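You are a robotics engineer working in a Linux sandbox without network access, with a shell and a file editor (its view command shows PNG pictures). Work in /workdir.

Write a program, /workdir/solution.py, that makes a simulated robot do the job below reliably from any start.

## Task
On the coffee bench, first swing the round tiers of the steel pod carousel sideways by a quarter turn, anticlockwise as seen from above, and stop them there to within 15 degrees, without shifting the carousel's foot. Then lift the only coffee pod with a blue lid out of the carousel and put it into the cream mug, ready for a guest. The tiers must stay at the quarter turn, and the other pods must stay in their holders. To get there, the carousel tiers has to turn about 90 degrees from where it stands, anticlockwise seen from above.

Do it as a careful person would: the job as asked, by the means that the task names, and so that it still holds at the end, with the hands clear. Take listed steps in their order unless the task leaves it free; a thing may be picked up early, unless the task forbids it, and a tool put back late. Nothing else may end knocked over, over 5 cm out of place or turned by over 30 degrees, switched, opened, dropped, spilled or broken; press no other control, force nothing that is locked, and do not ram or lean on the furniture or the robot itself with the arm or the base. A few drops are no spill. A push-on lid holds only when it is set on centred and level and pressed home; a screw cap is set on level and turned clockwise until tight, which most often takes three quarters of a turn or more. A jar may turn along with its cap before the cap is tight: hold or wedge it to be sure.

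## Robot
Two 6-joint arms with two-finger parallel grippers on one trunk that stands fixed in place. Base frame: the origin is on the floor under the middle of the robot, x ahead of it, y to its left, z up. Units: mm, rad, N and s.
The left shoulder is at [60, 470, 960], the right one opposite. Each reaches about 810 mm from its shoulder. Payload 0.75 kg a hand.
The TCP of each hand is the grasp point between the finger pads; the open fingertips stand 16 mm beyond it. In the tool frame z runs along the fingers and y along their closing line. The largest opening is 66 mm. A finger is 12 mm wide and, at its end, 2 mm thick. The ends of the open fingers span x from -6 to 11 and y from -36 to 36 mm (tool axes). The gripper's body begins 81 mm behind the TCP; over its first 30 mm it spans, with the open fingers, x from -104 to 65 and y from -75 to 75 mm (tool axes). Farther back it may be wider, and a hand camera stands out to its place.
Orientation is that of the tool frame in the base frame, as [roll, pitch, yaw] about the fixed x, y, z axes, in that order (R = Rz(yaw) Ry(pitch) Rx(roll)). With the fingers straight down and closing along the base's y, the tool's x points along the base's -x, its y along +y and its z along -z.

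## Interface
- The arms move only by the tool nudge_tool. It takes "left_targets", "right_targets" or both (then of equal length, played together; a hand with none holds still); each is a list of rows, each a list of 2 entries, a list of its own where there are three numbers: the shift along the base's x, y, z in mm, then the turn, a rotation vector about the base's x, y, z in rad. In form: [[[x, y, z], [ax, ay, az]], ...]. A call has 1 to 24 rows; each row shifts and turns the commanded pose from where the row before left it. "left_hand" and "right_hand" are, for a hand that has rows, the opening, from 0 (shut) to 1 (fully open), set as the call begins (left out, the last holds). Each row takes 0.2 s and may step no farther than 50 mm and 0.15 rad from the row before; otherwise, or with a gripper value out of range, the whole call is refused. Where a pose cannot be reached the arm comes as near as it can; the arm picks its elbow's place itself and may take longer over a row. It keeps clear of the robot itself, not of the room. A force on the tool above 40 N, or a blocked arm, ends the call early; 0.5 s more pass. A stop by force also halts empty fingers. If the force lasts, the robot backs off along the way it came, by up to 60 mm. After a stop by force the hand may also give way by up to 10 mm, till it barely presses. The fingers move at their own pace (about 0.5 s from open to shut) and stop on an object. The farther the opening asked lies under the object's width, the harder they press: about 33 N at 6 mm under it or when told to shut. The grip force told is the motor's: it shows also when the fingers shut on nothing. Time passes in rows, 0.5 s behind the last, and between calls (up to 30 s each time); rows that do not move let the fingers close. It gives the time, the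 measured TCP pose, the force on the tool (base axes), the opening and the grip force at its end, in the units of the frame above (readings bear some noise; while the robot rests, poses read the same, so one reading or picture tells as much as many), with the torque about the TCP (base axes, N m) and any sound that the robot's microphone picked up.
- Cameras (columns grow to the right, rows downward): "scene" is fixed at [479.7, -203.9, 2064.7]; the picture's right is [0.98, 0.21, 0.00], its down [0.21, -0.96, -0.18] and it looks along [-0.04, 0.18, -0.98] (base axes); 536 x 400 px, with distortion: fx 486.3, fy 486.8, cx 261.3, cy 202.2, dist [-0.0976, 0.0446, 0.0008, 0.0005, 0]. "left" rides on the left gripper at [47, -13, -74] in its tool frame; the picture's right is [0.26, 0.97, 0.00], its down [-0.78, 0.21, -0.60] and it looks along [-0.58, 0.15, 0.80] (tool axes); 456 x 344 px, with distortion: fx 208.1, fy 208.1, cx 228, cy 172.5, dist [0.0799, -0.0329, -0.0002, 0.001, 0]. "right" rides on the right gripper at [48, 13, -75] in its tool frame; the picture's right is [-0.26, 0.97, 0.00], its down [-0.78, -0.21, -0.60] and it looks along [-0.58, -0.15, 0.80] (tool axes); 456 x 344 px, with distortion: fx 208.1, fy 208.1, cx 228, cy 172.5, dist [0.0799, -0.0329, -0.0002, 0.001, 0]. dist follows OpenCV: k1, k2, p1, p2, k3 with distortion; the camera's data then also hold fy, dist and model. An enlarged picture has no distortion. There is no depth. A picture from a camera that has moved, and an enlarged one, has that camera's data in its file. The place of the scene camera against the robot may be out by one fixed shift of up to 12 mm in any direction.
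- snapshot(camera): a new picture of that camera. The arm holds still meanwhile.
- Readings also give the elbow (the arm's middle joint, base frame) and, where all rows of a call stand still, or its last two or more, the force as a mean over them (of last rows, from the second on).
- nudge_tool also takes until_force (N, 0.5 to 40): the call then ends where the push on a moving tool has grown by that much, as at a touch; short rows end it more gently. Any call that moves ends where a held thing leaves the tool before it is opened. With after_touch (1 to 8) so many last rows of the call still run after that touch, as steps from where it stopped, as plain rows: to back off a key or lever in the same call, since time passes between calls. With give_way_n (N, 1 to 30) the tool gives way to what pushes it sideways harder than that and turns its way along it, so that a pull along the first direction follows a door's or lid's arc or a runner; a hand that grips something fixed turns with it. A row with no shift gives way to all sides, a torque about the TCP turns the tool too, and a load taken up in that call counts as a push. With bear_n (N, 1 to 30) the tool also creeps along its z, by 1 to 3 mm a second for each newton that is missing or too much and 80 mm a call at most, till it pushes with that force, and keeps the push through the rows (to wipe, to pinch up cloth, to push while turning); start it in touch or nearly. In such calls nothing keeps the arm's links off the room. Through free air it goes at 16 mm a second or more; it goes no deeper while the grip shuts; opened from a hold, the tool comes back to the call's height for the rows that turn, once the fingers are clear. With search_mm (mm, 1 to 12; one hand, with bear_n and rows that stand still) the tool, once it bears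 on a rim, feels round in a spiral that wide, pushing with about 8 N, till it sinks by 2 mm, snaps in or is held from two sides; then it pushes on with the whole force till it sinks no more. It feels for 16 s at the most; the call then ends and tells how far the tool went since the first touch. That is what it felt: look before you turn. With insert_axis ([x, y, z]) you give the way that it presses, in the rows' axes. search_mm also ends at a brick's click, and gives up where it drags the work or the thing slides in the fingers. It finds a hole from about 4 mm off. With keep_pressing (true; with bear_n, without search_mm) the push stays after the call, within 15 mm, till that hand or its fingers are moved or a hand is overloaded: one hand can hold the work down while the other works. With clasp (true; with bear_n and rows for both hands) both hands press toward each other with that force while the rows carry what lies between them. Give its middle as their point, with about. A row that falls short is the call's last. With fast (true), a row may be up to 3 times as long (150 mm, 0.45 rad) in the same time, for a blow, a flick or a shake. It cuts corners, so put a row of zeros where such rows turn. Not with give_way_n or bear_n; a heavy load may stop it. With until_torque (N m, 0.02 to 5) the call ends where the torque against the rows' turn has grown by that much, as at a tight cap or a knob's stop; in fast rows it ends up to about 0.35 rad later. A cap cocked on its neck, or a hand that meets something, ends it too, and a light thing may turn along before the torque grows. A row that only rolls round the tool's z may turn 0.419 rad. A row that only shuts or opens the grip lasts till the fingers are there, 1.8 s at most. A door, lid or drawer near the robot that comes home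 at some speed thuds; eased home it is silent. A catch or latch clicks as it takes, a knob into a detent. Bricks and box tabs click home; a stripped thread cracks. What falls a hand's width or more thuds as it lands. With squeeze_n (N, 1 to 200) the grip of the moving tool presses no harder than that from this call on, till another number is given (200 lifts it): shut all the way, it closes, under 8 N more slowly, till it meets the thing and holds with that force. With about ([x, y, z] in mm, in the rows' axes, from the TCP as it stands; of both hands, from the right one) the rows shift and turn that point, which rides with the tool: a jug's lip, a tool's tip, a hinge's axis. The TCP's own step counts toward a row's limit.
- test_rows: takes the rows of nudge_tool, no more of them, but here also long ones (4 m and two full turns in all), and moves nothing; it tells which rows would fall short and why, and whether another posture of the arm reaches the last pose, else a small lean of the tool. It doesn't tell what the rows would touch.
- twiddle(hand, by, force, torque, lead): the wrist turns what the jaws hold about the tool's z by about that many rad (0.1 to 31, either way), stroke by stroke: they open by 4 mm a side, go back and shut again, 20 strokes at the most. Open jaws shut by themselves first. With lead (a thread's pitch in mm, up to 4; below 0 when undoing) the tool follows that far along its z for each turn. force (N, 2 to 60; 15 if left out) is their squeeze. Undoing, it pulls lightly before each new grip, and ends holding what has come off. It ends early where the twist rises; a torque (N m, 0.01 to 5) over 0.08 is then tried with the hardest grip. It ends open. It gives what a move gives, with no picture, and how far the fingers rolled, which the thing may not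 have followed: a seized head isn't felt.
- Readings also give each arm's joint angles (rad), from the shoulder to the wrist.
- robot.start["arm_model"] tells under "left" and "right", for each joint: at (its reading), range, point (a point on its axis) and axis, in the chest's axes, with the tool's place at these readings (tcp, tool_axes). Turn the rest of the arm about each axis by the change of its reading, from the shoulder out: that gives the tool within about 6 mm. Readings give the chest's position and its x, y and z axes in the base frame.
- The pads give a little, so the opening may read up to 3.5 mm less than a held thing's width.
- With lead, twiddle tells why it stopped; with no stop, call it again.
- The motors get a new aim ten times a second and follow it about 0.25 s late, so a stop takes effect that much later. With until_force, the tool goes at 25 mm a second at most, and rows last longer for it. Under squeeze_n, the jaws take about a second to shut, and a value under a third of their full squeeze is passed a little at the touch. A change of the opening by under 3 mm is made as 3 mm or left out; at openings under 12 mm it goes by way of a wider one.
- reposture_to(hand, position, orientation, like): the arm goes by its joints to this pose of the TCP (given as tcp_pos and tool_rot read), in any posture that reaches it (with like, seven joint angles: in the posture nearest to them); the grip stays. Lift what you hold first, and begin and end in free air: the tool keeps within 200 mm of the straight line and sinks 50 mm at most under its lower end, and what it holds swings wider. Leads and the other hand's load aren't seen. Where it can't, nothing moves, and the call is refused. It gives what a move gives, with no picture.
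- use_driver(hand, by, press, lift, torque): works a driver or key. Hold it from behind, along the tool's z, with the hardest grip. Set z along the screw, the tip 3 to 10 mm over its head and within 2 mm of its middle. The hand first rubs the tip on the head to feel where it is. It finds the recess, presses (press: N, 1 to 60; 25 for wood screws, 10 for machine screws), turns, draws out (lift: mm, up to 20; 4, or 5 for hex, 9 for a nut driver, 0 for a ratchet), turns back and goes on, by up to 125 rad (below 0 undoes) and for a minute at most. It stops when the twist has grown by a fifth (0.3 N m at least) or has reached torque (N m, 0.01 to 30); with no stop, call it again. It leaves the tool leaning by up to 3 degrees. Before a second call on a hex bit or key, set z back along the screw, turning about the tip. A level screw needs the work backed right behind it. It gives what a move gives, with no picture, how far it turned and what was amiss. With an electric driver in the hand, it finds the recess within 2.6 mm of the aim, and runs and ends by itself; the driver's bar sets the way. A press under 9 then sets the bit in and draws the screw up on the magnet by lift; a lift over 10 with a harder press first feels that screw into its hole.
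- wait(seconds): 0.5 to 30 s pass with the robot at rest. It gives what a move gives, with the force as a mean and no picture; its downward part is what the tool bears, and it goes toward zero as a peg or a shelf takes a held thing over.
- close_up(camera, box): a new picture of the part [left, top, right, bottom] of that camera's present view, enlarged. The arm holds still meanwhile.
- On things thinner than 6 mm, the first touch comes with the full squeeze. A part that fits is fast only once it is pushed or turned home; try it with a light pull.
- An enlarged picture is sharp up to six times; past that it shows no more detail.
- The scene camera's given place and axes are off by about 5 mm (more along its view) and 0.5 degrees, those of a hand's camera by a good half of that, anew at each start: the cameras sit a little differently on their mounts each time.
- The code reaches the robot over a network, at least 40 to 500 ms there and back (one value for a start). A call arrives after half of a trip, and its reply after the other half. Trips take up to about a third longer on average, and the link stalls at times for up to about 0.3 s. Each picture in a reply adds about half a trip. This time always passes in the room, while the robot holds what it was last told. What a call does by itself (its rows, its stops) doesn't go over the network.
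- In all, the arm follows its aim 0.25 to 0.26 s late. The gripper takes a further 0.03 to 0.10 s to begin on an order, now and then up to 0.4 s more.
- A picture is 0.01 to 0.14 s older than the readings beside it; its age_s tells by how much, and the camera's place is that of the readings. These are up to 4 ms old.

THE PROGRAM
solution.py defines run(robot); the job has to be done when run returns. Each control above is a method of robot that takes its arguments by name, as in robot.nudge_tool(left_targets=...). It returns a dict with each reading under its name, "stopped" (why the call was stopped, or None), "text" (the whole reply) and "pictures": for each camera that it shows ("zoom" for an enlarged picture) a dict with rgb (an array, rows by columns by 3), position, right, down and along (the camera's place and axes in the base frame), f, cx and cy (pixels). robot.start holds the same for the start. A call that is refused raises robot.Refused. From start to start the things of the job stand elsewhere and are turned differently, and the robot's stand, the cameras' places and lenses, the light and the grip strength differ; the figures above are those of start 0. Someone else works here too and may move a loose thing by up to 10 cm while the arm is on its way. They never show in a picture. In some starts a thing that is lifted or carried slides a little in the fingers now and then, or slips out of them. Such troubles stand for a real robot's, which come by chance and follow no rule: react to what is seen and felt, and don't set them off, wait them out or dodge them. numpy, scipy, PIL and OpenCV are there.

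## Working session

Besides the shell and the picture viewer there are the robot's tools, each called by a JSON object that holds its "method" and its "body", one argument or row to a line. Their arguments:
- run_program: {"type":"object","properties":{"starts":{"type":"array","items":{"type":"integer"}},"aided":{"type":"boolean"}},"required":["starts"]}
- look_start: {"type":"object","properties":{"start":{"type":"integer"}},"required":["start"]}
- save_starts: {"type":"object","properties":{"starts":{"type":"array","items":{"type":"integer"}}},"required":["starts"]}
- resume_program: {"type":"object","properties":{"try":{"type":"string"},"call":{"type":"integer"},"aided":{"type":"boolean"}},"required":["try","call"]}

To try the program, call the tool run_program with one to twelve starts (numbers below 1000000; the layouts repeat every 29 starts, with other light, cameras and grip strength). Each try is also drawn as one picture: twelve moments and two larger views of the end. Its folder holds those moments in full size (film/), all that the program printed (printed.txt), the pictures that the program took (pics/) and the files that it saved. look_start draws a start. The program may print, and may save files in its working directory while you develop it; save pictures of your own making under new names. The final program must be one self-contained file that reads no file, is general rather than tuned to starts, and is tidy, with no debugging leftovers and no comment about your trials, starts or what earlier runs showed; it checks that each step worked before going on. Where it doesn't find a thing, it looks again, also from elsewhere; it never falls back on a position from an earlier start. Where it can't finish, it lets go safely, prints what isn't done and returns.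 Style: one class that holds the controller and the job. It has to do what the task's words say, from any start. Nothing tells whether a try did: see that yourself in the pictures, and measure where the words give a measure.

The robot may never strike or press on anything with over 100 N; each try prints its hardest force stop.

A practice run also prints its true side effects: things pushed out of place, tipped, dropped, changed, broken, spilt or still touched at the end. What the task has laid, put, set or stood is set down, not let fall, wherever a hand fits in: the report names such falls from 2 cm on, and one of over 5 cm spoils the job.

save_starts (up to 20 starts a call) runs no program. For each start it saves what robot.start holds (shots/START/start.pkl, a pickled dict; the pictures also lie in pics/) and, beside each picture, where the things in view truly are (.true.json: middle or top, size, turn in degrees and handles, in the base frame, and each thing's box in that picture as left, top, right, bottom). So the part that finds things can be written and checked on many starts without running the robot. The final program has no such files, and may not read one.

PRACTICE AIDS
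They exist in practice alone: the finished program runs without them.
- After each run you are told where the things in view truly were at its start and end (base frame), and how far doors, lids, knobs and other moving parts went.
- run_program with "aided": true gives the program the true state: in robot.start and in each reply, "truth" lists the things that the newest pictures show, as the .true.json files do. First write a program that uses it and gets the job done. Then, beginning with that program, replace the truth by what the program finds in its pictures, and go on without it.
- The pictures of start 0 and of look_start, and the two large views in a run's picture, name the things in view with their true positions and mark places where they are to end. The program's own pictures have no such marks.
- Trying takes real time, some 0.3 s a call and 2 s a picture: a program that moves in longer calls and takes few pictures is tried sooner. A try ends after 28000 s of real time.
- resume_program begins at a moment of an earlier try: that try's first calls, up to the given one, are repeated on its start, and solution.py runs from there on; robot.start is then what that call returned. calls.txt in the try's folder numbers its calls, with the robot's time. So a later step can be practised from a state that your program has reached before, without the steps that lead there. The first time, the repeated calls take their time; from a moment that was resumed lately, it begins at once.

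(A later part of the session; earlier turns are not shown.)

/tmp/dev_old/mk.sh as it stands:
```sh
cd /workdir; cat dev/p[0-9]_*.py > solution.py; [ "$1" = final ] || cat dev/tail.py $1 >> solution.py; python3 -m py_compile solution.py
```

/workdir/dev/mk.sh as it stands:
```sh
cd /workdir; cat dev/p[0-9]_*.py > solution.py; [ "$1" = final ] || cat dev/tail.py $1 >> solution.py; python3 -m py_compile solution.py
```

{"method": "run_program", "body": {
  "starts": [11,12,15],
  "aided": true
}}

```text
start 11: the program ran to its end; ended at 264 s after 212 calls; force stops 0; side effects: none; picture: runs/014_start11/film.png
truly, at the start (base frame, mm): carousel tiers middle [570.0, 115.0, 1019.0], turned to 0.0 degrees (shut 0.0, open 360.0); coffee pod middle [600.0, 161.0, 1109.0], turned -30.0 degrees; mug middle [452.0, -63.0, 977.0], turned -13.0 degrees; toaster cancel button middle [460.0, -465.0, 968.0], slid to -0.0 (shut 0.0, open 2.0); toaster browning dial middle [457.0, -525.0, 968.0], turned to 100.0 degrees (shut 0.0, open 250.0); brewer lid middle [519.0, 315.0, 1205.0], turned to -0.0 degrees (shut 0.0, open 80.0); toaster lever middle [565.0, -495.0, 1053.0], slid to -0.0 (shut 0.0, open 76.0); sugar packet dish middle [500.0, 485.0, 960.0], turned -90.0 degrees; sugar packet middle [500.0, 485.0, 948.0], turned -82.0 degrees; brass weight middle [450.0, -290.0, 955.0], turned -90.0 degrees; toaster middle [582.0, -495.0, 1025.0], turned -90.0 degrees; pod coffee brewer middle [590.0, 315.0, 1076.0], turned -90.0 degrees; dark roast pouch middle [680.0, 485.0, 1065.0], turned -80.0 degrees; brewer water tank middle [681.0, 315.0, 1132.0], turned -90.0 degrees; painted glass bowl middle [620.0, -240.0, 993.0], turned -90.0 degrees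; coffee pod middle [522.0, 142.0, 977.0], turned 150.0 degrees
truly, at the end (base frame, mm): carousel tiers middle [570.0, 115.0, 1019.0], turned to 90.3 degrees (shut 0.0, open 360.0); coffee pod middle [443.0, -62.0, 959.0], turned -6.0 degrees; mug middle [452.0, -63.0, 977.0], turned -13.0 degrees; small cup button middle [463.0, 360.0, 1158.0], slid to -0.0 (shut 0.0, open 3.0); large cup button middle [463.0, 270.0, 1158.0], slid to -0.0 (shut 0.0, open 3.0); brewer lid middle [519.0, 315.0, 1205.0], turned to -0.0 degrees (shut 0.0, open 80.0); sugar packet dish middle [500.0, 485.0, 960.0], turned -90.0 degrees; sugar packet middle [500.0, 485.0, 948.0], turned -82.0 degrees; brass weight middle [450.0, -290.0, 955.0], turned -90.0 degrees; syrup pump middle [604.0, -15.0, 1276.0], slid to -0.0 (shut 0.0, open 20.0); pod coffee brewer middle [590.0, 315.0, 1076.0], turned -90.0 degrees; syrup bottle middle [620.0, -15.0, 1077.0], turned -90.0 degrees; painted glass bowl middle [620.0, -240.0, 993.0], turned -90.0 degrees; toaster cancel button middle [460.0, -465.0, 968.0], slid to -0.0 (shut 0.0, open 2.0)
truly, parts that move: carousel tiers turns from 0 (shut) to 360 (open) degrees: 0 at the start, 0 to 90.3 on the way, 90.3 at the end; toaster cancel button slides from 0 (shut) to 2 (open) mm: -0 at the start, -0 to -0 on the way, -0 at the end; toaster browning dial turns from 0 (shut) to 250 (open) degrees: 100 at the start, 100 to 100 on the way, 100 at the end; brewer lid turns from 0 (shut) to 80 (open) degrees: -0 at the start, -0 to -0 on the way, -0 at the end; toaster lever slides from 0 (shut) to 76 (open) mm: -0 at the start, -0 to -0 on the way, -0 at the end; syrup pump slides from 0 (shut) to 20 (open) mm: -0 at the start, -0 to -0 on the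 way, -0 at the end; large cup button slides from 0 (shut) to 3 (open) mm: -0 at the start, -0 to -0 on the way, -0 at the end; small cup button slides from 0 (shut) to 3 (open) mm: -0 at the start, -0 to -0 on the way, -0 at the end

start 12: the program ran to its end; ended at 293 s after 238 calls; force stops 0; side effects: none; picture: runs/014_start12/film.png
truly, at the start (base frame, mm): carousel tiers middle [570.0, 65.0, 1019.0], turned to 0.0 degrees (shut 0.0, open 360.0); coffee pod middle [600.0, 111.0, 1109.0], turned -30.0 degrees; mug middle [452.0, -105.0, 977.0], turned -80.0 degrees; small cup button middle [463.0, 310.0, 1158.0], slid to -0.0 (shut 0.0, open 3.0); toaster cancel button middle [460.0, -515.0, 968.0], slid to -0.0 (shut 0.0, open 2.0); toaster browning dial middle [457.0, -575.0, 968.0], turned to 100.0 degrees (shut 0.0, open 250.0); sugar packet dish middle [500.0, 435.0, 960.0], turned -90.0 degrees; brass weight middle [450.0, -340.0, 955.0], turned -90.0 degrees; sugar packet middle [500.0, 435.0, 948.0], turned -82.0 degrees; toaster lever middle [565.0, -545.0, 1053.0], slid to -0.0 (shut 0.0, open 76.0); brewer lid middle [519.0, 265.0, 1205.0], turned to -0.0 degrees (shut 0.0, open 80.0); toaster middle [582.0, -545.0, 1025.0], turned -90.0 degrees; pod coffee brewer middle [590.0, 265.0, 1076.0], turned -90.0 degrees; painted glass bowl middle [620.0, -290.0, 993.0], turned -90.0 degrees; dark roast pouch middle [680.0, 435.0, 1065.0], turned -80.0 degrees; brewer water tank middle [681.0, 265.0, 1132.0], turned -90.0 degrees
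truly, at the end (base frame, mm): carousel tiers middle [570.0, 65.0, 1019.0], turned to 89.0 degrees (shut 0.0, open 360.0); coffee pod middle [453.0, -79.0, 959.0], turned -37.0 degrees; mug middle [452.0, -105.0, 977.0], turned -80.0 degrees; large cup button middle [463.0, 220.0, 1158.0], slid to -0.0 (shut 0.0, open 3.0); brewer lid middle [519.0, 265.0, 1205.0], turned to -0.0 degrees (shut 0.0, open 80.0); small cup button middle [463.0, 310.0, 1158.0], slid to -0.0 (shut 0.0, open 3.0); toaster cancel button middle [460.0, -515.0, 968.0], slid to -0.0 (shut 0.0, open 2.0); toaster browning dial middle [457.0, -575.0, 968.0], turned to 100.0 degrees (shut 0.0, open 250.0); syrup pump middle [604.0, -65.0, 1276.0], slid to -0.0 (shut 0.0, open 20.0); brass weight middle [450.0, -340.0, 955.0], turned -90.0 degrees; toaster lever middle [565.0, -545.0, 1053.0], slid to -0.0 (shut 0.0, open 76.0); coffee pod middle [543.0, 113.0, 977.0], turned 119.0 degrees; pod coffee brewer middle [590.0, 265.0, 1076.0], turned -90.0 degrees; toaster middle [582.0, -545.0, 1025.0], turned -90.0 degrees; coffee pod middle [542.0, 18.0, 977.0], turned -121.0 degrees; brewer water tank middle [681.0, 265.0, 1132.0], turned -90.0 degrees
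truly, parts that move: carousel tiers turns from 0 (shut) to 360 (open) degrees: 0 at the start, 0 to 89 on the way, 89 at the end; small cup button slides from 0 (shut) to 3 (open) mm: -0 at the start, -0 to -0 on the way, -0 at the end; toaster cancel button slides from 0 (shut) to 2 (open) mm: -0 at the start, -0 to -0 on the way, -0 at the end; toaster browning dial turns from 0 (shut) to 250 (open) degrees: 100 at the start, 100 to 100 on the way, 100 at the end; toaster lever slides from 0 (shut) to 76 (open) mm: -0 at the start, -0 to -0 on the way, -0 at the end; brewer lid turns from 0 (shut) to 80 (open) degrees: -0 at the start, -0 to -0 on the way, -0 at the end; syrup pump slides from 0 (shut) to 20 (open) mm: -0 at the start, -0 to -0 on the way, -0 at the end; large cup button slides from 0 (shut) to 3 (open) mm: -0 at the start, -0 to -0 on the way, -0 at the end

start 15: the program ran to its end; ended at 297 s after 221 calls; force stops 0; side effects: none; picture: runs/014_start15/film.png
truly, at the start (base frame, mm): carousel tiers middle [520.0, 115.0, 1019.0], turned to 0.0 degrees (shut 0.0, open 360.0); coffee pod middle [550.0, 161.0, 1109.0], turned -30.0 degrees; mug middle [386.0, -90.0, 977.0], turned 7.0 degrees; large cup button middle [413.0, 270.0, 1158.0], slid to -0.0 (shut 0.0, open 3.0); brewer lid middle [469.0, 315.0, 1205.0], turned to -0.0 degrees (shut 0.0, open 80.0); toaster cancel button middle [410.0, -465.0, 968.0], slid to -0.0 (shut 0.0, open 2.0); toaster browning dial middle [407.0, -525.0, 968.0], turned to 100.0 degrees (shut 0.0, open 250.0); toaster lever middle [515.0, -495.0, 1053.0], slid to -0.0 (shut 0.0, open 76.0); toaster middle [532.0, -495.0, 1025.0], turned -90.0 degrees; brass weight middle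 [400.0, -290.0, 955.0], turned -90.0 degrees; coffee pod middle [472.0, 142.0, 977.0], turned 150.0 degrees; coffee pod middle [472.0, 87.0, 977.0], turned -150.0 degrees; pod coffee brewer middle [540.0, 315.0, 1076.0], turned -90.0 degrees; syrup pump middle [554.0, -15.0, 1276.0], slid to -0.0 (shut 0.0, open 20.0); coffee pod middle [520.0, 60.0, 977.0], turned -90.0 degrees; pod carousel middle [520.0, 115.0, 1037.0], turned -90.0 degrees
truly, at the end (base frame, mm): carousel tiers middle [520.0, 115.0, 1019.0], turned to 90.7 degrees (shut 0.0, open 360.0); coffee pod middle [365.0, -96.0, 959.0], turned -11.0 degrees; mug middle [386.0, -90.0, 977.0], turned 7.0 degrees; small cup button middle [413.0, 360.0, 1158.0], slid to -0.0 (shut 0.0, open 3.0); large cup button middle [413.0, 270.0, 1158.0], slid to -0.0 (shut 0.0, open 3.0); brewer lid middle [469.0, 315.0, 1205.0], turned to -0.0 degrees (shut 0.0, open 80.0); sugar packet dish middle [450.0, 485.0, 960.0], turned -90.0 degrees; sugar packet middle [450.0, 485.0, 948.0], turned -82.0 degrees; syrup pump middle [554.0, -15.0, 1276.0], slid to -0.0 (shut 0.0, open 20.0); brass weight middle [400.0, -290.0, 955.0], turned -90.0 degrees; pod coffee brewer middle [540.0, 315.0, 1076.0], turned -90.0 degrees; syrup bottle middle [570.0, -15.0, 1077.0], turned -90.0 degrees; painted glass bowl middle [570.0, -240.0, 993.0], turned -90.0 degrees; dark roast pouch middle [630.0, 485.0, 1065.0], turned -80.0 degrees; brewer water tank middle [631.0, 315.0, 1132.0], turned -90.0 degrees; toaster cancel button middle [410.0, -465.0, 968.0], slid to -0.0 (shut 0.0, open 2.0)
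truly, parts that move: carousel tiers turns from 0 (shut) to 360 (open) degrees: 0 at the start, 0 to 90.8 on the way, 90.7 at the end; large cup button slides from 0 (shut) to 3 (open) mm: -0 at the start, -0 to -0 on the way, -0 at the end; brewer lid turns from 0 (shut) to 80 (open) degrees: -0 at the start, -0 to -0 on the way, -0 at the end; toaster cancel button slides from 0 (shut) to 2 (open) mm: -0 at the start, -0 to -0 on the way, -0 at the end; toaster browning dial turns from 0 (shut) to 250 (open) degrees: 100 at the start, 100 to 100 on the way, 100 at the end; toaster lever slides from 0 (shut) to 76 (open) mm: -0 at the start, -0 to -0 on the way, -0 at the end; syrup pump slides from 0 (shut) to 20 (open) mm: -0 at the start, -0 to -0 on the way, -0 at the end; small cup button slides from 0 (shut) to 3 (open) mm: -0 at the start, -0 to -0 on the way, -0 at the end
```

```bash
cd /workdir && sh dev/mk.sh; python3 -c "
print([29*k+r for k,r in zip((1,2,3,5,8,13,21,34,55,89,144,233),(1,2,3,4,5,7,8,13,17,18,0,19))])"
```

```text
[30, 60, 90, 149, 237, 384, 617, 999, 1612, 2599, 4176, 6776]
```

{"method": "run_program", "body": {
  "starts": [30,60,90,149,237,384,617,999,1612,2599,4176,6776],
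  "aided": true
}}

```text
start 30: the program ran to its end; ended at 122 s after 83 calls; force stops 0; side effects: none; picture: runs/015_start30/film.png
truly, at the start (base frame, mm): carousel tiers middle [570.0, 115.0, 1019.0], turned to 0.0 degrees (shut 0.0, open 360.0); coffee pod middle [600.0, 161.0, 1109.0], turned -30.0 degrees; mug middle [435.0, -20.0, 977.0], turned -171.0 degrees; large cup button middle [463.0, 270.0, 1158.0], slid to -0.0 (shut 0.0, open 3.0); small cup button middle [463.0, 360.0, 1158.0], slid to -0.0 (shut 0.0, open 3.0); toaster cancel button middle [460.0, -465.0, 968.0], slid to -0.0 (shut 0.0, open 2.0); toaster browning dial middle [457.0, -525.0, 968.0], turned to 100.0 degrees (shut 0.0, open 250.0); brewer lid middle [519.0, 315.0, 1205.0], turned to -0.0 degrees (shut 0.0, open 80.0); toaster lever middle [565.0, -495.0, 1053.0], slid to -0.0 (shut 0.0, open 76.0); brass weight middle [450.0, -290.0, 955.0], turned -90.0 degrees; toaster middle [582.0, -495.0, 1025.0], turned -90.0 degrees; coffee pod middle [522.0, 142.0, 977.0], turned 150.0 degrees; coffee pod middle [522.0, 87.0, 977.0], turned -150.0 degrees; pod coffee brewer middle [590.0, 315.0, 1076.0], turned -90.0 degrees; syrup pump middle [604.0, -15.0, 1276.0], slid to -0.0 (shut 0.0, open 20.0); coffee pod middle [570.0, 60.0, 977.0], turned -90.0 degrees
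truly, at the end (base frame, mm): carousel tiers middle [570.0, 115.0, 1019.0], turned to 63.3 degrees (shut 0.0, open 360.0); coffee pod middle [457.0, -19.0, 959.0], turned 0.0 degrees; mug middle [435.0, -20.0, 977.0], turned -171.0 degrees; toaster cancel button middle [460.0, -465.0, 968.0], slid to -0.0 (shut 0.0, open 2.0); small cup button middle [463.0, 360.0, 1158.0], slid to -0.0 (shut 0.0, open 3.0); toaster browning dial middle [457.0, -525.0, 968.0], turned to 100.0 degrees (shut 0.0, open 250.0); brewer lid middle [519.0, 315.0, 1205.0], turned to -0.0 degrees (shut 0.0, open 80.0); coffee pod middle [524.0, 85.0, 977.0], turned -147.0 degrees; toaster lever middle [565.0, -495.0, 1053.0], slid to -0.0 (shut 0.0, open 76.0); coffee pod middle [567.0, 170.0, 977.0], turned 93.0 degrees; brass weight middle [450.0, -290.0, 955.0], turned -90.0 degrees; toaster middle [582.0, -495.0, 1025.0], turned -90.0 degrees; coffee pod middle [573.0, 60.0, 977.0], turned -87.0 degrees; pod carousel middle [570.0, 115.0, 1037.0], turned -90.0 degrees; syrup pump middle [604.0, -15.0, 1276.0], slid to -0.0 (shut 0.0, open 20.0); pod coffee brewer middle [590.0, 315.0, 1076.0], turned -90.0 degrees
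truly, parts that move: carousel tiers turns from 0 (shut) to 360 (open) degrees: 0 at the start, 0 to 63.3 on the way, 63.3 at the end; large cup button slides from 0 (shut) to 3 (open) mm: -0 at the start, -0 to -0 on the way, -0 at the end; small cup button slides from 0 (shut) to 3 (open) mm: -0 at the start, -0 to -0 on the way, -0 at the end; toaster cancel button slides from 0 (shut) to 2 (open) mm: -0 at the start, -0 to -0 on the way, -0 at the end; toaster browning dial turns from 0 (shut) to 250 (open) degrees: 100 at the start, 100 to 100 on the way, 100 at the end; brewer lid turns from 0 (shut) to 80 (open) degrees: -0 at the start, -0 to -0 on the way, -0 at the end; toaster lever slides from 0 (shut) to 76 (open) mm: -0 at the start, -0 to -0 on the way, -0 at the end; syrup pump slides from 0 (shut) to 20 (open) mm: -0 at the start, -0 to -0 on the way, -0 at the end

start 60: the program ran to its end; ended at 144 s after 99 calls; force stops 0; side effects: none; picture: runs/015_start60/film.png
truly, at the start (base frame, mm): carousel tiers middle [570.0, 65.0, 1019.0], turned to 0.0 degrees (shut 0.0, open 360.0); coffee pod middle [600.0, 111.0, 1109.0], turned -30.0 degrees; mug middle [464.0, -101.0, 977.0], turned -163.0 degrees; small cup button middle [463.0, 310.0, 1158.0], slid to -0.0 (shut 0.0, open 3.0); toaster cancel button middle [460.0, -515.0, 968.0], slid to -0.0 (shut 0.0, open 2.0); toaster browning dial middle [457.0, -575.0, 968.0], turned to 100.0 degrees (shut 0.0, open 250.0); sugar packet dish middle [500.0, 435.0, 960.0], turned -90.0 degrees; brass weight middle [450.0, -340.0, 955.0], turned -90.0 degrees; sugar packet middle [500.0, 435.0, 948.0], turned -82.0 degrees; toaster lever middle [565.0, -545.0, 1053.0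], slid to -0.0 (shut 0.0, open 76.0); large cup button middle [463.0, 220.0, 1158.0], slid to -0.0 (shut 0.0, open 3.0); brewer lid middle [519.0, 265.0, 1205.0], turned to -0.0 degrees (shut 0.0, open 80.0); toaster middle [582.0, -545.0, 1025.0], turned -90.0 degrees; pod coffee brewer middle [590.0, 265.0, 1076.0], turned -90.0 degrees; dark roast pouch middle [680.0, 435.0, 1065.0], turned -80.0 degrees; painted glass bowl middle [620.0, -290.0, 993.0], turned -90.0 degrees
truly, at the end (base frame, mm): carousel tiers middle [570.0, 65.0, 1019.0], turned to 90.6 degrees (shut 0.0, open 360.0); coffee pod middle [489.0, -97.0, 959.0], turned 125.0 degrees; mug middle [464.0, -101.0, 977.0], turned -163.0 degrees; large cup button middle [463.0, 220.0, 1158.0], slid to -0.0 (shut 0.0, open 3.0); toaster cancel button middle [460.0, -515.0, 968.0], slid to -0.0 (shut 0.0, open 2.0); toaster browning dial middle [457.0, -575.0, 968.0], turned to 100.0 degrees (shut 0.0, open 250.0); small cup button middle [463.0, 310.0, 1158.0], slid to -0.0 (shut 0.0, open 3.0); brewer lid middle [519.0, 265.0, 1205.0], turned to -0.0 degrees (shut 0.0, open 80.0); brass weight middle [450.0, -340.0, 955.0], turned -90.0 degrees; toaster lever middle [565.0, -545.0, 1053.0], slid to -0.0 (shut 0.0, open 76.0); coffee pod middle [542.0, 112.0, 977.0], turned 121.0 degrees; coffee pod middle [543.0, 17.0, 977.0], turned -119.0 degrees; toaster middle [582.0, -545.0, 1025.0], turned -90.0 degrees; syrup pump middle [604.0, -65.0, 1276.0], slid to -0.0 (shut 0.0, open 20.0); coffee pod middle [597.0, 113.0, 977.0], turned 61.0 degrees; pod carousel middle [570.0, 65.0, 1037.0], turned -90.0 degrees
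truly, parts that move: carousel tiers turns from 0 (shut) to 360 (open) degrees: 0 at the start, 0 to 90.9 on the way, 90.6 at the end; small cup button slides from 0 (shut) to 3 (open) mm: -0 at the start, -0 to -0 on the way, -0 at the end; toaster cancel button slides from 0 (shut) to 2 (open) mm: -0 at the start, -0 to -0 on the way, -0 at the end; toaster browning dial turns from 0 (shut) to 250 (open) degrees: 100 at the start, 100 to 100 on the way, 100 at the end; toaster lever slides from 0 (shut) to 76 (open) mm: -0 at the start, -0 to -0 on the way, -0 at the end; large cup button slides from 0 (shut) to 3 (open) mm: -0 at the start, -0 to -0 on the way, -0 at the end; brewer lid turns from 0 (shut) to 80 (open) degrees: -0 at the start, -0 to -0 on the way, -0 at the end; syrup pump slides from 0 (shut) to 20 (open) mm: -0 at the start, -0 to -0 on the way, -0 at the end

start 90: the program ran to its end; ended at 147 s after 97 calls; force stops 0; side effects: none; picture: runs/015_start90/film.png
truly, at the start (base frame, mm): carousel tiers middle [620.0, 115.0, 1019.0], turned to 0.0 degrees (shut 0.0, open 360.0); coffee pod middle [650.0, 161.0, 1109.0], turned -30.0 degrees; mug middle [530.0, -59.0, 977.0], turned -12.0 degrees; small cup button middle [513.0, 360.0, 1158.0], slid to -0.0 (shut 0.0, open 3.0); toaster cancel button middle [510.0, -465.0, 968.0], slid to -0.0 (shut 0.0, open 2.0); toaster browning dial middle [507.0, -525.0, 968.0], turned to 100.0 degrees (shut 0.0, open 250.0); large cup button middle [513.0, 270.0, 1158.0], slid to -0.0 (shut 0.0, open 3.0); brewer lid middle [569.0, 315.0, 1205.0], turned to -0.0 degrees (shut 0.0, open 80.0); sugar packet dish middle [550.0, 485.0, 960.0], turned -90.0 degrees; sugar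 packet middle [550.0, 485.0, 948.0], turned -82.0 degrees; toaster lever middle [615.0, -495.0, 1053.0], slid to -0.0 (shut 0.0, open 76.0); brass weight middle [500.0, -290.0, 955.0], turned -90.0 degrees; toaster middle [632.0, -495.0, 1025.0], turned -90.0 degrees; pod coffee brewer middle [640.0, 315.0, 1076.0], turned -90.0 degrees; dark roast pouch middle [730.0, 485.0, 1065.0], turned -80.0 degrees
truly, at the end (base frame, mm): carousel tiers middle [620.0, 115.0, 1019.0], turned to 90.1 degrees (shut 0.0, open 360.0); coffee pod middle [514.0, -60.0, 959.0], turned 10.0 degrees; mug middle [529.0, -59.0, 977.0], turned -12.0 degrees; large cup button middle [513.0, 270.0, 1158.0], slid to -0.0 (shut 0.0, open 3.0); brewer lid middle [569.0, 315.0, 1205.0], turned to -0.0 degrees (shut 0.0, open 80.0); toaster cancel button middle [510.0, -465.0, 968.0], slid to -0.0 (shut 0.0, open 2.0); toaster browning dial middle [507.0, -525.0, 968.0], turned to 100.0 degrees (shut 0.0, open 250.0); coffee pod middle [592.0, 163.0, 977.0], turned 120.0 degrees; coffee pod middle [593.0, 67.0, 977.0], turned -120.0 degrees; syrup pump middle [654.0, -15.0, 1276.0], slid to -0.0 (shut 0.0, open 20.0); coffee pod middle [647.0, 163.0, 977.0], turned 60.0 degrees; toaster lever middle [615.0, -495.0, 1053.0], slid to -0.0 (shut 0.0, open 76.0); pod carousel middle [620.0, 115.0, 1037.0], turned -90.0 degrees; coffee pod middle [648.0, 67.0, 977.0], turned -60.0 degrees; brass weight middle [500.0, -290.0, 955.0], turned -90.0 degrees; pod coffee brewer middle [640.0, 315.0, 1076.0], turned -90.0 degrees
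truly, parts that move: carousel tiers turns from 0 (shut) to 360 (open) degrees: 0 at the start, 0 to 90.6 on the way, 90.1 at the end; small cup button slides from 0 (shut) to 3 (open) mm: -0 at the start, -0 to -0 on the way, -0 at the end; toaster cancel button slides from 0 (shut) to 2 (open) mm: -0 at the start, -0 to -0 on the way, -0 at the end; toaster browning dial turns from 0 (shut) to 250 (open) degrees: 100 at the start, 100 to 100 on the way, 100 at the end; large cup button slides from 0 (shut) to 3 (open) mm: -0 at the start, -0 to -0 on the way, -0 at the end; brewer lid turns from 0 (shut) to 80 (open) degrees: -0 at the start, -0 to -0 on the way, -0 at the end; toaster lever slides from 0 (shut) to 76 (open) mm: -0 at the start, -0 to -0 on the way, -0 at the end; syrup pump slides from 0 (shut) to 20 (open) mm: -0 at the start, -0 to -0 on the way, -0 at the end

start 149: the program ran to its end; ended at 100 s after 80 calls; force stops 0; side effects: none; picture: runs/015_start149/film.png
truly, at the start (base frame, mm): carousel tiers middle [520.0, 115.0, 1019.0], turned to 0.0 degrees (shut 0.0, open 360.0); coffee pod middle [550.0, 161.0, 1109.0], turned -30.0 degrees; mug middle [393.0, -119.0, 977.0], turned -106.0 degrees; toaster cancel button middle [410.0, -465.0, 968.0], slid to -0.0 (shut 0.0, open 2.0); toaster browning dial middle [407.0, -525.0, 968.0], turned to 100.0 degrees (shut 0.0, open 250.0); large cup button middle [413.0, 270.0, 1158.0], slid to -0.0 (shut 0.0, open 3.0); brewer lid middle [469.0, 315.0, 1205.0], turned to -0.0 degrees (shut 0.0, open 80.0); toaster lever middle [515.0, -495.0, 1053.0], slid to -0.0 (shut 0.0, open 76.0); sugar packet dish middle [450.0, 485.0, 960.0], turned -90.0 degrees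; sugar packet middle [450.0, 485.0, 948.0], turned -82.0 degrees; toaster middle [532.0, -495.0, 1025.0], turned -90.0 degrees; brass weight middle [400.0, -290.0, 955.0], turned -90.0 degrees; pod coffee brewer middle [540.0, 315.0, 1076.0], turned -90.0 degrees; dark roast pouch middle [630.0, 485.0, 1065.0], turned -80.0 degrees; brewer water tank middle [631.0, 315.0, 1132.0], turned -90.0 degrees; painted glass bowl middle [570.0, -240.0, 993.0], turned -90.0 degrees
truly, at the end (base frame, mm): carousel tiers middle [520.0, 115.0, 1019.0], turned to 91.4 degrees (shut 0.0, open 360.0); coffee pod middle [391.0, -98.0, 959.0], turned -19.0 degrees; mug middle [393.0, -119.0, 977.0], turned -106.0 degrees; large cup button middle [413.0, 270.0, 1158.0], slid to -0.0 (shut 0.0, open 3.0); toaster cancel button middle [410.0, -465.0, 968.0], slid to -0.0 (shut 0.0, open 2.0); toaster browning dial middle [407.0, -525.0, 968.0], turned to 100.0 degrees (shut 0.0, open 250.0); toaster lever middle [515.0, -495.0, 1053.0], slid to -0.0 (shut 0.0, open 76.0); toaster middle [532.0, -495.0, 1025.0], turned -90.0 degrees; brewer lid middle [469.0, 315.0, 1205.0], turned to -0.0 degrees (shut 0.0, open 80.0); brass weight middle [400.0, -290.0, 955.0], turned -90.0 degrees; coffee pod middle [491.0, 162.0, 977.0], turned 121.0 degrees; coffee pod middle [494.0, 67.0, 977.0], turned -119.0 degrees; syrup pump middle [554.0, -15.0, 1276.0], slid to -0.0 (shut 0.0, open 20.0); coffee pod middle [546.0, 163.0, 977.0], turned 61.0 degrees; pod carousel middle [520.0, 115.0, 1037.0], turned -90.0 degrees; coffee pod middle [549.0, 68.0, 977.0], turned -59.0 degrees
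truly, parts that move: carousel tiers turns from 0 (shut) to 360 (open) degrees: 0 at the start, 0 to 91.4 on the way, 91.4 at the end; toaster cancel button slides from 0 (shut) to 2 (open) mm: -0 at the start, -0 to -0 on the way, -0 at the end; toaster browning dial turns from 0 (shut) to 250 (open) degrees: 100 at the start, 100 to 100 on the way, 100 at the end; large cup button slides from 0 (shut) to 3 (open) mm: -0 at the start, -0 to -0 on the way, -0 at the end; brewer lid turns from 0 (shut) to 80 (open) degrees: -0 at the start, -0 to -0 on the way, -0 at the end; toaster lever slides from 0 (shut) to 76 (open) mm: -0 at the start, -0 to -0 on the way, -0 at the end; syrup pump slides from 0 (shut) to 20 (open) mm: -0 at the start, -0 to -0 on the way, -0 at the end

start 237: the program ran to its end; ended at 94 s after 66 calls; force stops 0; side effects: none; picture: runs/015_start237/film.png
truly, at the start (base frame, mm): carousel tiers middle [520.0, 115.0, 1019.0], turned to 0.0 degrees (shut 0.0, open 360.0); coffee pod middle [550.0, 161.0, 1109.0], turned -30.0 degrees; mug middle [388.0, -115.0, 977.0], turned -100.0 degrees; toaster cancel button middle [410.0, -465.0, 968.0], slid to -0.0 (shut 0.0, open 2.0); toaster browning dial middle [407.0, -525.0, 968.0], turned to 100.0 degrees (shut 0.0, open 250.0); brewer lid middle [469.0, 315.0, 1205.0], turned to -0.0 degrees (shut 0.0, open 80.0); toaster lever middle [515.0, -495.0, 1053.0], slid to -0.0 (shut 0.0, open 76.0); sugar packet dish middle [450.0, 485.0, 960.0], turned -90.0 degrees; sugar packet middle [450.0, 485.0, 948.0], turned -82.0 degrees; toaster middle [532.0, -495.0, 1025.0], turned -90.0 degrees; brass weight middle [400.0, -290.0, 955.0], turned -90.0 degrees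; pod coffee brewer middle [540.0, 315.0, 1076.0], turned -90.0 degrees; dark roast pouch middle [630.0, 485.0, 1065.0], turned -80.0 degrees; brewer water tank middle [631.0, 315.0, 1132.0], turned -90.0 degrees; painted glass bowl middle [570.0, -240.0, 993.0], turned -90.0 degrees; coffee pod middle [472.0, 142.0, 977.0], turned 150.0 degrees
truly, at the end (base frame, mm): carousel tiers middle [520.0, 115.0, 1019.0], turned to 90.9 degrees (shut 0.0, open 360.0); coffee pod middle [387.0, -94.0, 959.0], turned -12.0 degrees; mug middle [388.0, -115.0, 977.0], turned -100.0 degrees; toaster cancel button middle [410.0, -465.0, 968.0], slid to -0.0 (shut 0.0, open 2.0); toaster browning dial middle [407.0, -525.0, 968.0], turned to 100.0 degrees (shut 0.0, open 250.0); toaster lever middle [515.0, -495.0, 1053.0], slid to -0.0 (shut 0.0, open 76.0); toaster middle [532.0, -495.0, 1025.0], turned -90.0 degrees; brewer lid middle [469.0, 315.0, 1205.0], turned to -0.0 degrees (shut 0.0, open 80.0); brass weight middle [400.0, -290.0, 955.0], turned -90.0 degrees; coffee pod middle [492.0, 162.0, 977.0], turned 121.0 degrees; coffee pod middle [493.0, 67.0, 977.0], turned -119.0 degrees; syrup pump middle [554.0, -15.0, 1276.0], slid to -0.0 (shut 0.0, open 20.0); pod carousel middle [520.0, 115.0, 1037.0], turned -90.0 degrees; coffee pod middle [547.0, 163.0, 977.0], turned 61.0 degrees; coffee pod middle [548.0, 68.0, 977.0], turned -59.0 degrees; syrup bottle middle [570.0, -15.0, 1077.0], turned -90.0 degrees
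truly, parts that move: carousel tiers turns from 0 (shut) to 360 (open) degrees: 0 at the start, 0 to 90.9 on the way, 90.9 at the end; toaster cancel button slides from 0 (shut) to 2 (open) mm: -0 at the start, -0 to -0 on the way, -0 at the end; toaster browning dial turns from 0 (shut) to 250 (open) degrees: 100 at the start, 100 to 100 on the way, 100 at the end; brewer lid turns from 0 (shut) to 80 (open) degrees: -0 at the start, -0 to -0 on the way, -0 at the end; toaster lever slides from 0 (shut) to 76 (open) mm: -0 at the start, -0 to -0 on the way, -0 at the end; syrup pump slides from 0 (shut) to 20 (open) mm: -0 at the start, -0 to -0 on the way, -0 at the end

start 384: the program ran to its end; ended at 148 s after 98 calls; force stops 0; side effects: none; picture: runs/015_start384/film.png
truly, at the start (base frame, mm): carousel tiers middle [620.0, 65.0, 1019.0], turned to 0.0 degrees (shut 0.0, open 360.0); coffee pod middle [650.0, 111.0, 1109.0], turned -30.0 degrees; mug middle [491.0, -103.0, 977.0], turned -162.0 degrees; toaster cancel button middle [510.0, -515.0, 968.0], slid to -0.0 (shut 0.0, open 2.0); toaster browning dial middle [507.0, -575.0, 968.0], turned to 100.0 degrees (shut 0.0, open 250.0); brass weight middle [500.0, -340.0, 955.0], turned -90.0 degrees; sugar packet dish middle [550.0, 435.0, 960.0], turned -90.0 degrees; sugar packet middle [550.0, 435.0, 948.0], turned -82.0 degrees; toaster lever middle [615.0, -545.0, 1053.0], slid to -0.0 (shut 0.0, open 76.0); brewer lid middle [569.0, 265.0, 1205.0], turned to -0.0 degrees (shut 0.0, open 80.0); toaster middle [632.0, -545.0, 1025.0], turned -90.0 degrees; pod coffee brewer middle [640.0, 265.0, 1076.0], turned -90.0 degrees; painted glass bowl middle [670.0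, -290.0, 993.0], turned -90.0 degrees; dark roast pouch middle [730.0, 435.0, 1065.0], turned -80.0 degrees
truly, at the end (base frame, mm): carousel tiers middle [620.0, 65.0, 1019.0], turned to 86.5 degrees (shut 0.0, open 360.0); coffee pod middle [501.0, -94.0, 959.0], turned 7.0 degrees; mug middle [491.0, -103.0, 977.0], turned -162.0 degrees; brewer lid middle [569.0, 265.0, 1205.0], turned to -0.0 degrees (shut 0.0, open 80.0); toaster cancel button middle [510.0, -515.0, 968.0], slid to -0.0 (shut 0.0, open 2.0); coffee pod middle [595.0, 114.0, 977.0], turned 117.0 degrees; toaster browning dial middle [507.0, -575.0, 968.0], turned to 100.0 degrees (shut 0.0, open 250.0); coffee pod middle [590.0, 19.0, 977.0], turned -123.0 degrees; brass weight middle [500.0, -340.0, 955.0], turned -90.0 degrees; syrup pump middle [654.0, -65.0, 1276.0], slid to -0.0 (shut 0.0, open 20.0); pod carousel middle [620.0, 65.0, 1037.0], turned -90.0 degrees; coffee pod middle [650.0, 111.0, 977.0], turned 57.0 degrees; toaster lever middle [615.0, -545.0, 1053.0], slid to -0.0 (shut 0.0, open 76.0); coffee pod middle [645.0, 16.0, 977.0], turned -63.0 degrees; pod coffee brewer middle [640.0, 265.0, 1076.0], turned -90.0 degrees; coffee pod middle [675.0, 62.0, 977.0], turned -3.0 degrees
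truly, parts that move: carousel tiers turns from 0 (shut) to 360 (open) degrees: 0 at the start, 0 to 86.5 on the way, 86.5 at the end; toaster cancel button slides from 0 (shut) to 2 (open) mm: -0 at the start, -0 to -0 on the way, -0 at the end; toaster browning dial turns from 0 (shut) to 250 (open) degrees: 100 at the start, 100 to 100 on the way, 100 at the end; toaster lever slides from 0 (shut) to 76 (open) mm: -0 at the start, -0 to -0 on the way, -0 at the end; brewer lid turns from 0 (shut) to 80 (open) degrees: -0 at the start, -0 to -0 on the way, -0 at the end; syrup pump slides from 0 (shut) to 20 (open) mm: -0 at the start, -0 to -0 on the way, -0 at the end

start 617: the program ran to its end; ended at 96 s after 75 calls; force stops 0; side effects: none; picture: runs/015_start617/film.png
truly, at the start (base frame, mm): carousel tiers middle [520.0, 115.0, 1019.0], turned to 0.0 degrees (shut 0.0, open 360.0); coffee pod middle [550.0, 161.0, 1109.0], turned -30.0 degrees; mug middle [383.0, -108.0, 977.0], turned 68.0 degrees; toaster cancel button middle [410.0, -465.0, 968.0], slid to -0.0 (shut 0.0, open 2.0); toaster browning dial middle [407.0, -525.0, 968.0], turned to 100.0 degrees (shut 0.0, open 250.0); brewer lid middle [469.0, 315.0, 1205.0], turned to -0.0 degrees (shut 0.0, open 80.0); toaster lever middle [515.0, -495.0, 1053.0], slid to -0.0 (shut 0.0, open 76.0); sugar packet dish middle [450.0, 485.0, 960.0], turned -90.0 degrees; sugar packet middle [450.0, 485.0, 948.0], turned -82.0 degrees; toaster middle [532.0, -495.0, 1025.0], turned -90.0 degrees; brass weight middle [400.0, -290.0, 955.0], turned -90.0 degrees; pod coffee brewer middle [540.0, 315.0, 1076.0], turned -90.0 degrees; dark roast pouch middle [630.0, 485.0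, 1065.0], turned -80.0 degrees; brewer water tank middle [631.0, 315.0, 1132.0], turned -90.0 degrees; painted glass bowl middle [570.0, -240.0, 993.0], turned -90.0 degrees; coffee pod middle [472.0, 142.0, 977.0], turned 150.0 degrees
truly, at the end (base frame, mm): carousel tiers middle [520.0, 115.0, 1019.0], turned to 89.9 degrees (shut 0.0, open 360.0); coffee pod middle [364.0, -128.0, 961.0], turned -18.0 degrees; mug middle [383.0, -108.0, 977.0], turned 68.0 degrees; toaster cancel button middle [410.0, -465.0, 968.0], slid to -0.0 (shut 0.0, open 2.0); toaster browning dial middle [407.0, -525.0, 968.0], turned to 100.0 degrees (shut 0.0, open 250.0); toaster lever middle [515.0, -495.0, 1053.0], slid to -0.0 (shut 0.0, open 76.0); brewer lid middle [469.0, 315.0, 1205.0], turned to -0.0 degrees (shut 0.0, open 80.0); toaster middle [532.0, -495.0, 1025.0], turned -90.0 degrees; coffee pod middle [493.0, 163.0, 977.0], turned 120.0 degrees; brass weight middle [400.0, -290.0, 955.0], turned -90.0 degrees; coffee pod middle [492.0, 67.0, 977.0], turned -120.0 degrees; syrup pump middle [554.0, -15.0, 1276.0], slid to -0.0 (shut 0.0, open 20.0); coffee pod middle [548.0, 163.0, 977.0], turned 60.0 degrees; pod carousel middle [520.0, 115.0, 1037.0], turned -90.0 degrees; coffee pod middle [547.0, 67.0, 977.0], turned -60.0 degrees; pod coffee brewer middle [540.0, 315.0, 1076.0], turned -90.0 degrees
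truly, parts that move: carousel tiers turns from 0 (shut) to 360 (open) degrees: 0 at the start, 0 to 89.9 on the way, 89.9 at the end; toaster cancel button slides from 0 (shut) to 2 (open) mm: -0 at the start, -0 to -0 on the way, -0 at the end; toaster browning dial turns from 0 (shut) to 250 (open) degrees: 100 at the start, 100 to 100 on the way, 100 at the end; brewer lid turns from 0 (shut) to 80 (open) degrees: -0 at the start, -0 to -0 on the way, -0 at the end; toaster lever slides from 0 (shut) to 76 (open) mm: -0 at the start, -0 to -0 on the way, -0 at the end; syrup pump slides from 0 (shut) to 20 (open) mm: -0 at the start, -0 to -0 on the way, -0 at the end

start 999: the program ran to its end; ended at 122 s after 89 calls; force stops 0; side effects: none; picture: runs/015_start999/film.png
truly, at the start (base frame, mm): carousel tiers middle [520.0, 15.0, 1019.0], turned to 0.0 degrees (shut 0.0, open 360.0); coffee pod middle [550.0, 61.0, 1109.0], turned -30.0 degrees; mug middle [383.0, -138.0, 977.0], turned -150.0 degrees; toaster cancel button middle [410.0, -565.0, 968.0], slid to -0.0 (shut 0.0, open 2.0); brass weight middle [400.0, -390.0, 955.0], turned -90.0 degrees; toaster browning dial middle [407.0, -625.0, 968.0], turned to 100.0 degrees (shut 0.0, open 250.0); sugar packet dish middle [450.0, 385.0, 960.0], turned -90.0 degrees; toaster lever middle [515.0, -595.0, 1053.0], slid to -0.0 (shut 0.0, open 76.0); sugar packet middle [450.0, 385.0, 948.0], turned -82.0 degrees; toaster middle [532.0, -595.0, 1025.0], turned -90.0 degrees; brewer lid middle [469.0, 215.0, 1205.0], turned to -0.0 degrees (shut 0.0, open 80.0); painted glass bowl middle [570.0, -340.0, 993.0], turned -90.0 degrees; dark roast pouch middle [630.0,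 385.0, 1065.0], turned -80.0 degrees; pod coffee brewer middle [540.0, 215.0, 1076.0], turned -90.0 degrees; brewer water tank middle [631.0, 215.0, 1132.0], turned -90.0 degrees
truly, at the end (base frame, mm): carousel tiers middle [520.0, 15.0, 1019.0], turned to 89.5 degrees (shut 0.0, open 360.0); coffee pod middle [397.0, -123.0, 959.0], turned 73.0 degrees; mug middle [383.0, -138.0, 977.0], turned -150.0 degrees; large cup button middle [413.0, 170.0, 1158.0], slid to -0.0 (shut 0.0, open 3.0); sugar packet dish middle [450.0, 385.0, 960.0], turned -90.0 degrees; sugar packet middle [450.0, 385.0, 948.0], turned -82.0 degrees; coffee pod middle [492.0, -32.0, 977.0], turned -120.0 degrees; coffee pod middle [493.0, 63.0, 977.0], turned 120.0 degrees; syrup pump middle [554.0, -115.0, 1276.0], slid to -0.0 (shut 0.0, open 20.0); brewer lid middle [469.0, 215.0, 1205.0], turned to -0.0 degrees (shut 0.0, open 80.0); coffee pod middle [547.0, -33.0, 977.0], turned -60.0 degrees; syrup bottle middle [570.0, -115.0, 1077.0], turned -90.0 degrees; pod carousel middle [520.0, 15.0, 1037.0], turned -90.0 degrees; coffee pod middle [548.0, 62.0, 977.0], turned 60.0 degrees; coffee pod middle [575.0, 15.0, 977.0], turned 0.0 degrees; dark roast pouch middle [630.0, 385.0, 1065.0], turned -80.0 degrees
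truly, parts that move: carousel tiers turns from 0 (shut) to 360 (open) degrees: 0 at the start, 0 to 89.5 on the way, 89.5 at the end; toaster cancel button slides from 0 (shut) to 2 (open) mm: -0 at the start, -0 to -0 on the way, -0 at the end; toaster browning dial turns from 0 (shut) to 250 (open) degrees: 100 at the start, 100 to 100 on the way, 100 at the end; toaster lever slides from 0 (shut) to 76 (open) mm: -0 at the start, -0 to -0 on the way, -0 at the end; brewer lid turns from 0 (shut) to 80 (open) degrees: -0 at the start, -0 to -0 on the way, -0 at the end; syrup pump slides from 0 (shut) to 20 (open) mm: -0 at the start, -0 to -0 on the way, -0 at the end; large cup button slides from 0 (shut) to 3 (open) mm: -0 at the start, -0 to -0 on the way, -0 at the end; small cup button slides from 0 (shut) to 3 (open) mm: -0 at the start, -0 to -0 on the way, -0 at the end

start 1612: the program ran to its end; ended at 116 s after 92 calls; force stops 0; side effects: none; picture: runs/015_start1612/film.png
truly, at the start (base frame, mm): carousel tiers middle [570.0, 115.0, 1019.0], turned to 0.0 degrees (shut 0.0, open 360.0); coffee pod middle [600.0, 161.0, 1109.0], turned -30.0 degrees; mug middle [439.0, -107.0, 977.0], turned 7.0 degrees; toaster cancel button middle [460.0, -465.0, 968.0], slid to -0.0 (shut 0.0, open 2.0); toaster browning dial middle [457.0, -525.0, 968.0], turned to 100.0 degrees (shut 0.0, open 250.0); brewer lid middle [519.0, 315.0, 1205.0], turned to -0.0 degrees (shut 0.0, open 80.0); toaster lever middle [565.0, -495.0, 1053.0], slid to -0.0 (shut 0.0, open 76.0); sugar packet dish middle [500.0, 485.0, 960.0], turned -90.0 degrees; sugar packet middle [500.0, 485.0, 948.0], turned -82.0 degrees; brass weight middle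 [450.0, -290.0, 955.0], turned -90.0 degrees; toaster middle [582.0, -495.0, 1025.0], turned -90.0 degrees; pod coffee brewer middle [590.0, 315.0, 1076.0], turned -90.0 degrees; dark roast pouch middle [680.0, 485.0, 1065.0], turned -80.0 degrees; brewer water tank middle [681.0, 315.0, 1132.0], turned -90.0 degrees; painted glass bowl middle [620.0, -240.0, 993.0], turned -90.0 degrees; coffee pod middle [522.0, 142.0, 977.0], turned 150.0 degrees
truly, at the end (base frame, mm): carousel tiers middle [570.0, 115.0, 1019.0], turned to 90.4 degrees (shut 0.0, open 360.0); coffee pod middle [408.0, -107.0, 961.0], turned -1.0 degrees; mug middle [439.0, -107.0, 977.0], turned 7.0 degrees; toaster cancel button middle [460.0, -465.0, 968.0], slid to -0.0 (shut 0.0, open 2.0); toaster browning dial middle [457.0, -525.0, 968.0], turned to 100.0 degrees (shut 0.0, open 250.0); brewer lid middle [519.0, 315.0, 1205.0], turned to -0.0 degrees (shut 0.0, open 80.0); toaster lever middle [565.0, -495.0, 1053.0], slid to -0.0 (shut 0.0, open 76.0); coffee pod middle [542.0, 162.0, 977.0], turned 120.0 degrees; coffee pod middle [543.0, 67.0, 977.0], turned -120.0 degrees; brass weight middle [450.0, -290.0, 955.0], turned -90.0 degrees; syrup pump middle [604.0, -15.0, 1276.0], slid to -0.0 (shut 0.0, open 20.0); toaster middle [582.0, -495.0, 1025.0], turned -90.0 degrees; coffee pod middle [597.0, 163.0, 977.0], turned 60.0 degrees; pod carousel middle [570.0, 115.0, 1037.0], turned -90.0 degrees; coffee pod middle [598.0, 68.0, 977.0], turned -60.0 degrees; syrup bottle middle [620.0, -15.0, 1077.0], turned -90.0 degrees
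truly, parts that move: carousel tiers turns from 0 (shut) to 360 (open) degrees: 0 at the start, 0 to 90.4 on the way, 90.4 at the end; toaster cancel button slides from 0 (shut) to 2 (open) mm: -0 at the start, -0 to -0 on the way, -0 at the end; toaster browning dial turns from 0 (shut) to 250 (open) degrees: 100 at the start, 100 to 100 on the way, 100 at the end; brewer lid turns from 0 (shut) to 80 (open) degrees: -0 at the start, -0 to -0 on the way, -0 at the end; toaster lever slides from 0 (shut) to 76 (open) mm: -0 at the start, -0 to -0 on the way, -0 at the end; syrup pump slides from 0 (shut) to 20 (open) mm: -0 at the start, -0 to -0 on the way, -0 at the end

start 2599: the program ran to its end; ended at 114 s after 93 calls; force stops 0; side effects: none; picture: runs/015_start2599/film.png
truly, at the start (base frame, mm): carousel tiers middle [520.0, 65.0, 1019.0], turned to 0.0 degrees (shut 0.0, open 360.0); coffee pod middle [550.0, 111.0, 1109.0], turned -30.0 degrees; mug middle [413.0, -104.0, 977.0], turned -171.0 degrees; small cup button middle [413.0, 310.0, 1158.0], slid to -0.0 (shut 0.0, open 3.0); toaster cancel button middle [410.0, -515.0, 968.0], slid to -0.0 (shut 0.0, open 2.0); toaster browning dial middle [407.0, -575.0, 968.0], turned to 100.0 degrees (shut 0.0, open 250.0); toaster lever middle [515.0, -545.0, 1053.0], slid to -0.0 (shut 0.0, open 76.0); sugar packet dish middle [450.0, 435.0, 960.0], turned -90.0 degrees; sugar packet middle [450.0, 435.0, 948.0], turned -82.0 degrees; brewer lid middle [469.0, 265.0, 1205.0], turned to -0.0 degrees (shut 0.0, open 80.0); brass weight middle [400.0, -340.0, 955.0], turned -90.0 degrees; toaster middle [532.0, -545.0, 1025.0], turned -90.0 degrees; pod coffee brewer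 middle [540.0, 265.0, 1076.0], turned -90.0 degrees; dark roast pouch middle [630.0, 435.0, 1065.0], turned -80.0 degrees; painted glass bowl middle [570.0, -290.0, 993.0], turned -90.0 degrees; brewer water tank middle [631.0, 265.0, 1132.0], turned -90.0 degrees
truly, at the end (base frame, mm): carousel tiers middle [520.0, 65.0, 1019.0], turned to 90.9 degrees (shut 0.0, open 360.0); coffee pod middle [427.0, -101.0, 959.0], turned 15.0 degrees; mug middle [413.0, -104.0, 977.0], turned -171.0 degrees; toaster cancel button middle [410.0, -515.0, 968.0], slid to -0.0 (shut 0.0, open 2.0); toaster browning dial middle [407.0, -575.0, 968.0], turned to 100.0 degrees (shut 0.0, open 250.0); toaster lever middle [515.0, -545.0, 1053.0], slid to -0.0 (shut 0.0, open 76.0); brewer lid middle [469.0, 265.0, 1205.0], turned to -0.0 degrees (shut 0.0, open 80.0); small cup button middle [413.0, 310.0, 1158.0], slid to -0.0 (shut 0.0, open 3.0); brass weight middle [400.0, -340.0, 955.0], turned -90.0 degrees; toaster middle [532.0, -545.0, 1025.0], turned -90.0 degrees; coffee pod middle [492.0, 112.0, 977.0], turned 121.0 degrees; coffee pod middle [493.0, 17.0, 977.0], turned -119.0 degrees; syrup pump middle [554.0, -65.0, 1276.0], slid to -0.0 (shut 0.0, open 20.0); coffee pod middle [547.0, 113.0, 977.0], turned 61.0 degrees; pod carousel middle [520.0, 65.0, 1037.0], turned -90.0 degrees; coffee pod middle [548.0, 18.0, 977.0], turned -59.0 degrees
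truly, parts that move: carousel tiers turns from 0 (shut) to 360 (open) degrees: 0 at the start, 0 to 91 on the way, 90.9 at the end; small cup button slides from 0 (shut) to 3 (open) mm: -0 at the start, -0 to -0 on the way, -0 at the end; toaster cancel button slides from 0 (shut) to 2 (open) mm: -0 at the start, -0 to -0 on the way, -0 at the end; toaster browning dial turns from 0 (shut) to 250 (open) degrees: 100 at the start, 100 to 100 on the way, 100 at the end; toaster lever slides from 0 (shut) to 76 (open) mm: -0 at the start, -0 to -0 on the way, -0 at the end; brewer lid turns from 0 (shut) to 80 (open) degrees: -0 at the start, -0 to -0 on the way, -0 at the end; syrup pump slides from 0 (shut) to 20 (open) mm: -0 at the start, -0 to -0 on the way, -0 at the end

start 4176: the program ran to its end; ended at 230 s after 140 calls; force stops 0; side effects: none; picture: runs/015_start4176/film.png
truly, at the start (base frame, mm): carousel tiers middle [620.0, 15.0, 1019.0], turned to 0.0 degrees (shut 0.0, open 360.0); coffee pod middle [650.0, 61.0, 1109.0], turned -30.0 degrees; mug middle [490.0, -137.0, 977.0], turned 178.0 degrees; toaster cancel button middle [510.0, -565.0, 968.0], slid to -0.0 (shut 0.0, open 2.0); brass weight middle [500.0, -390.0, 955.0], turned -90.0 degrees; toaster browning dial middle [507.0, -625.0, 968.0], turned to 100.0 degrees (shut 0.0, open 250.0); sugar packet dish middle [550.0, 385.0, 960.0], turned -90.0 degrees; sugar packet middle [550.0, 385.0, 948.0], turned -82.0 degrees; toaster lever middle [615.0, -595.0, 1053.0], slid to -0.0 (shut 0.0, open 76.0); brewer lid middle [569.0, 215.0, 1205.0], turned to -0.0 degrees (shut 0.0, open 80.0); toaster middle [632.0, -595.0, 1025.0], turned -90.0 degrees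; painted glass bowl middle [670.0, -340.0, 993.0], turned -90.0 degrees
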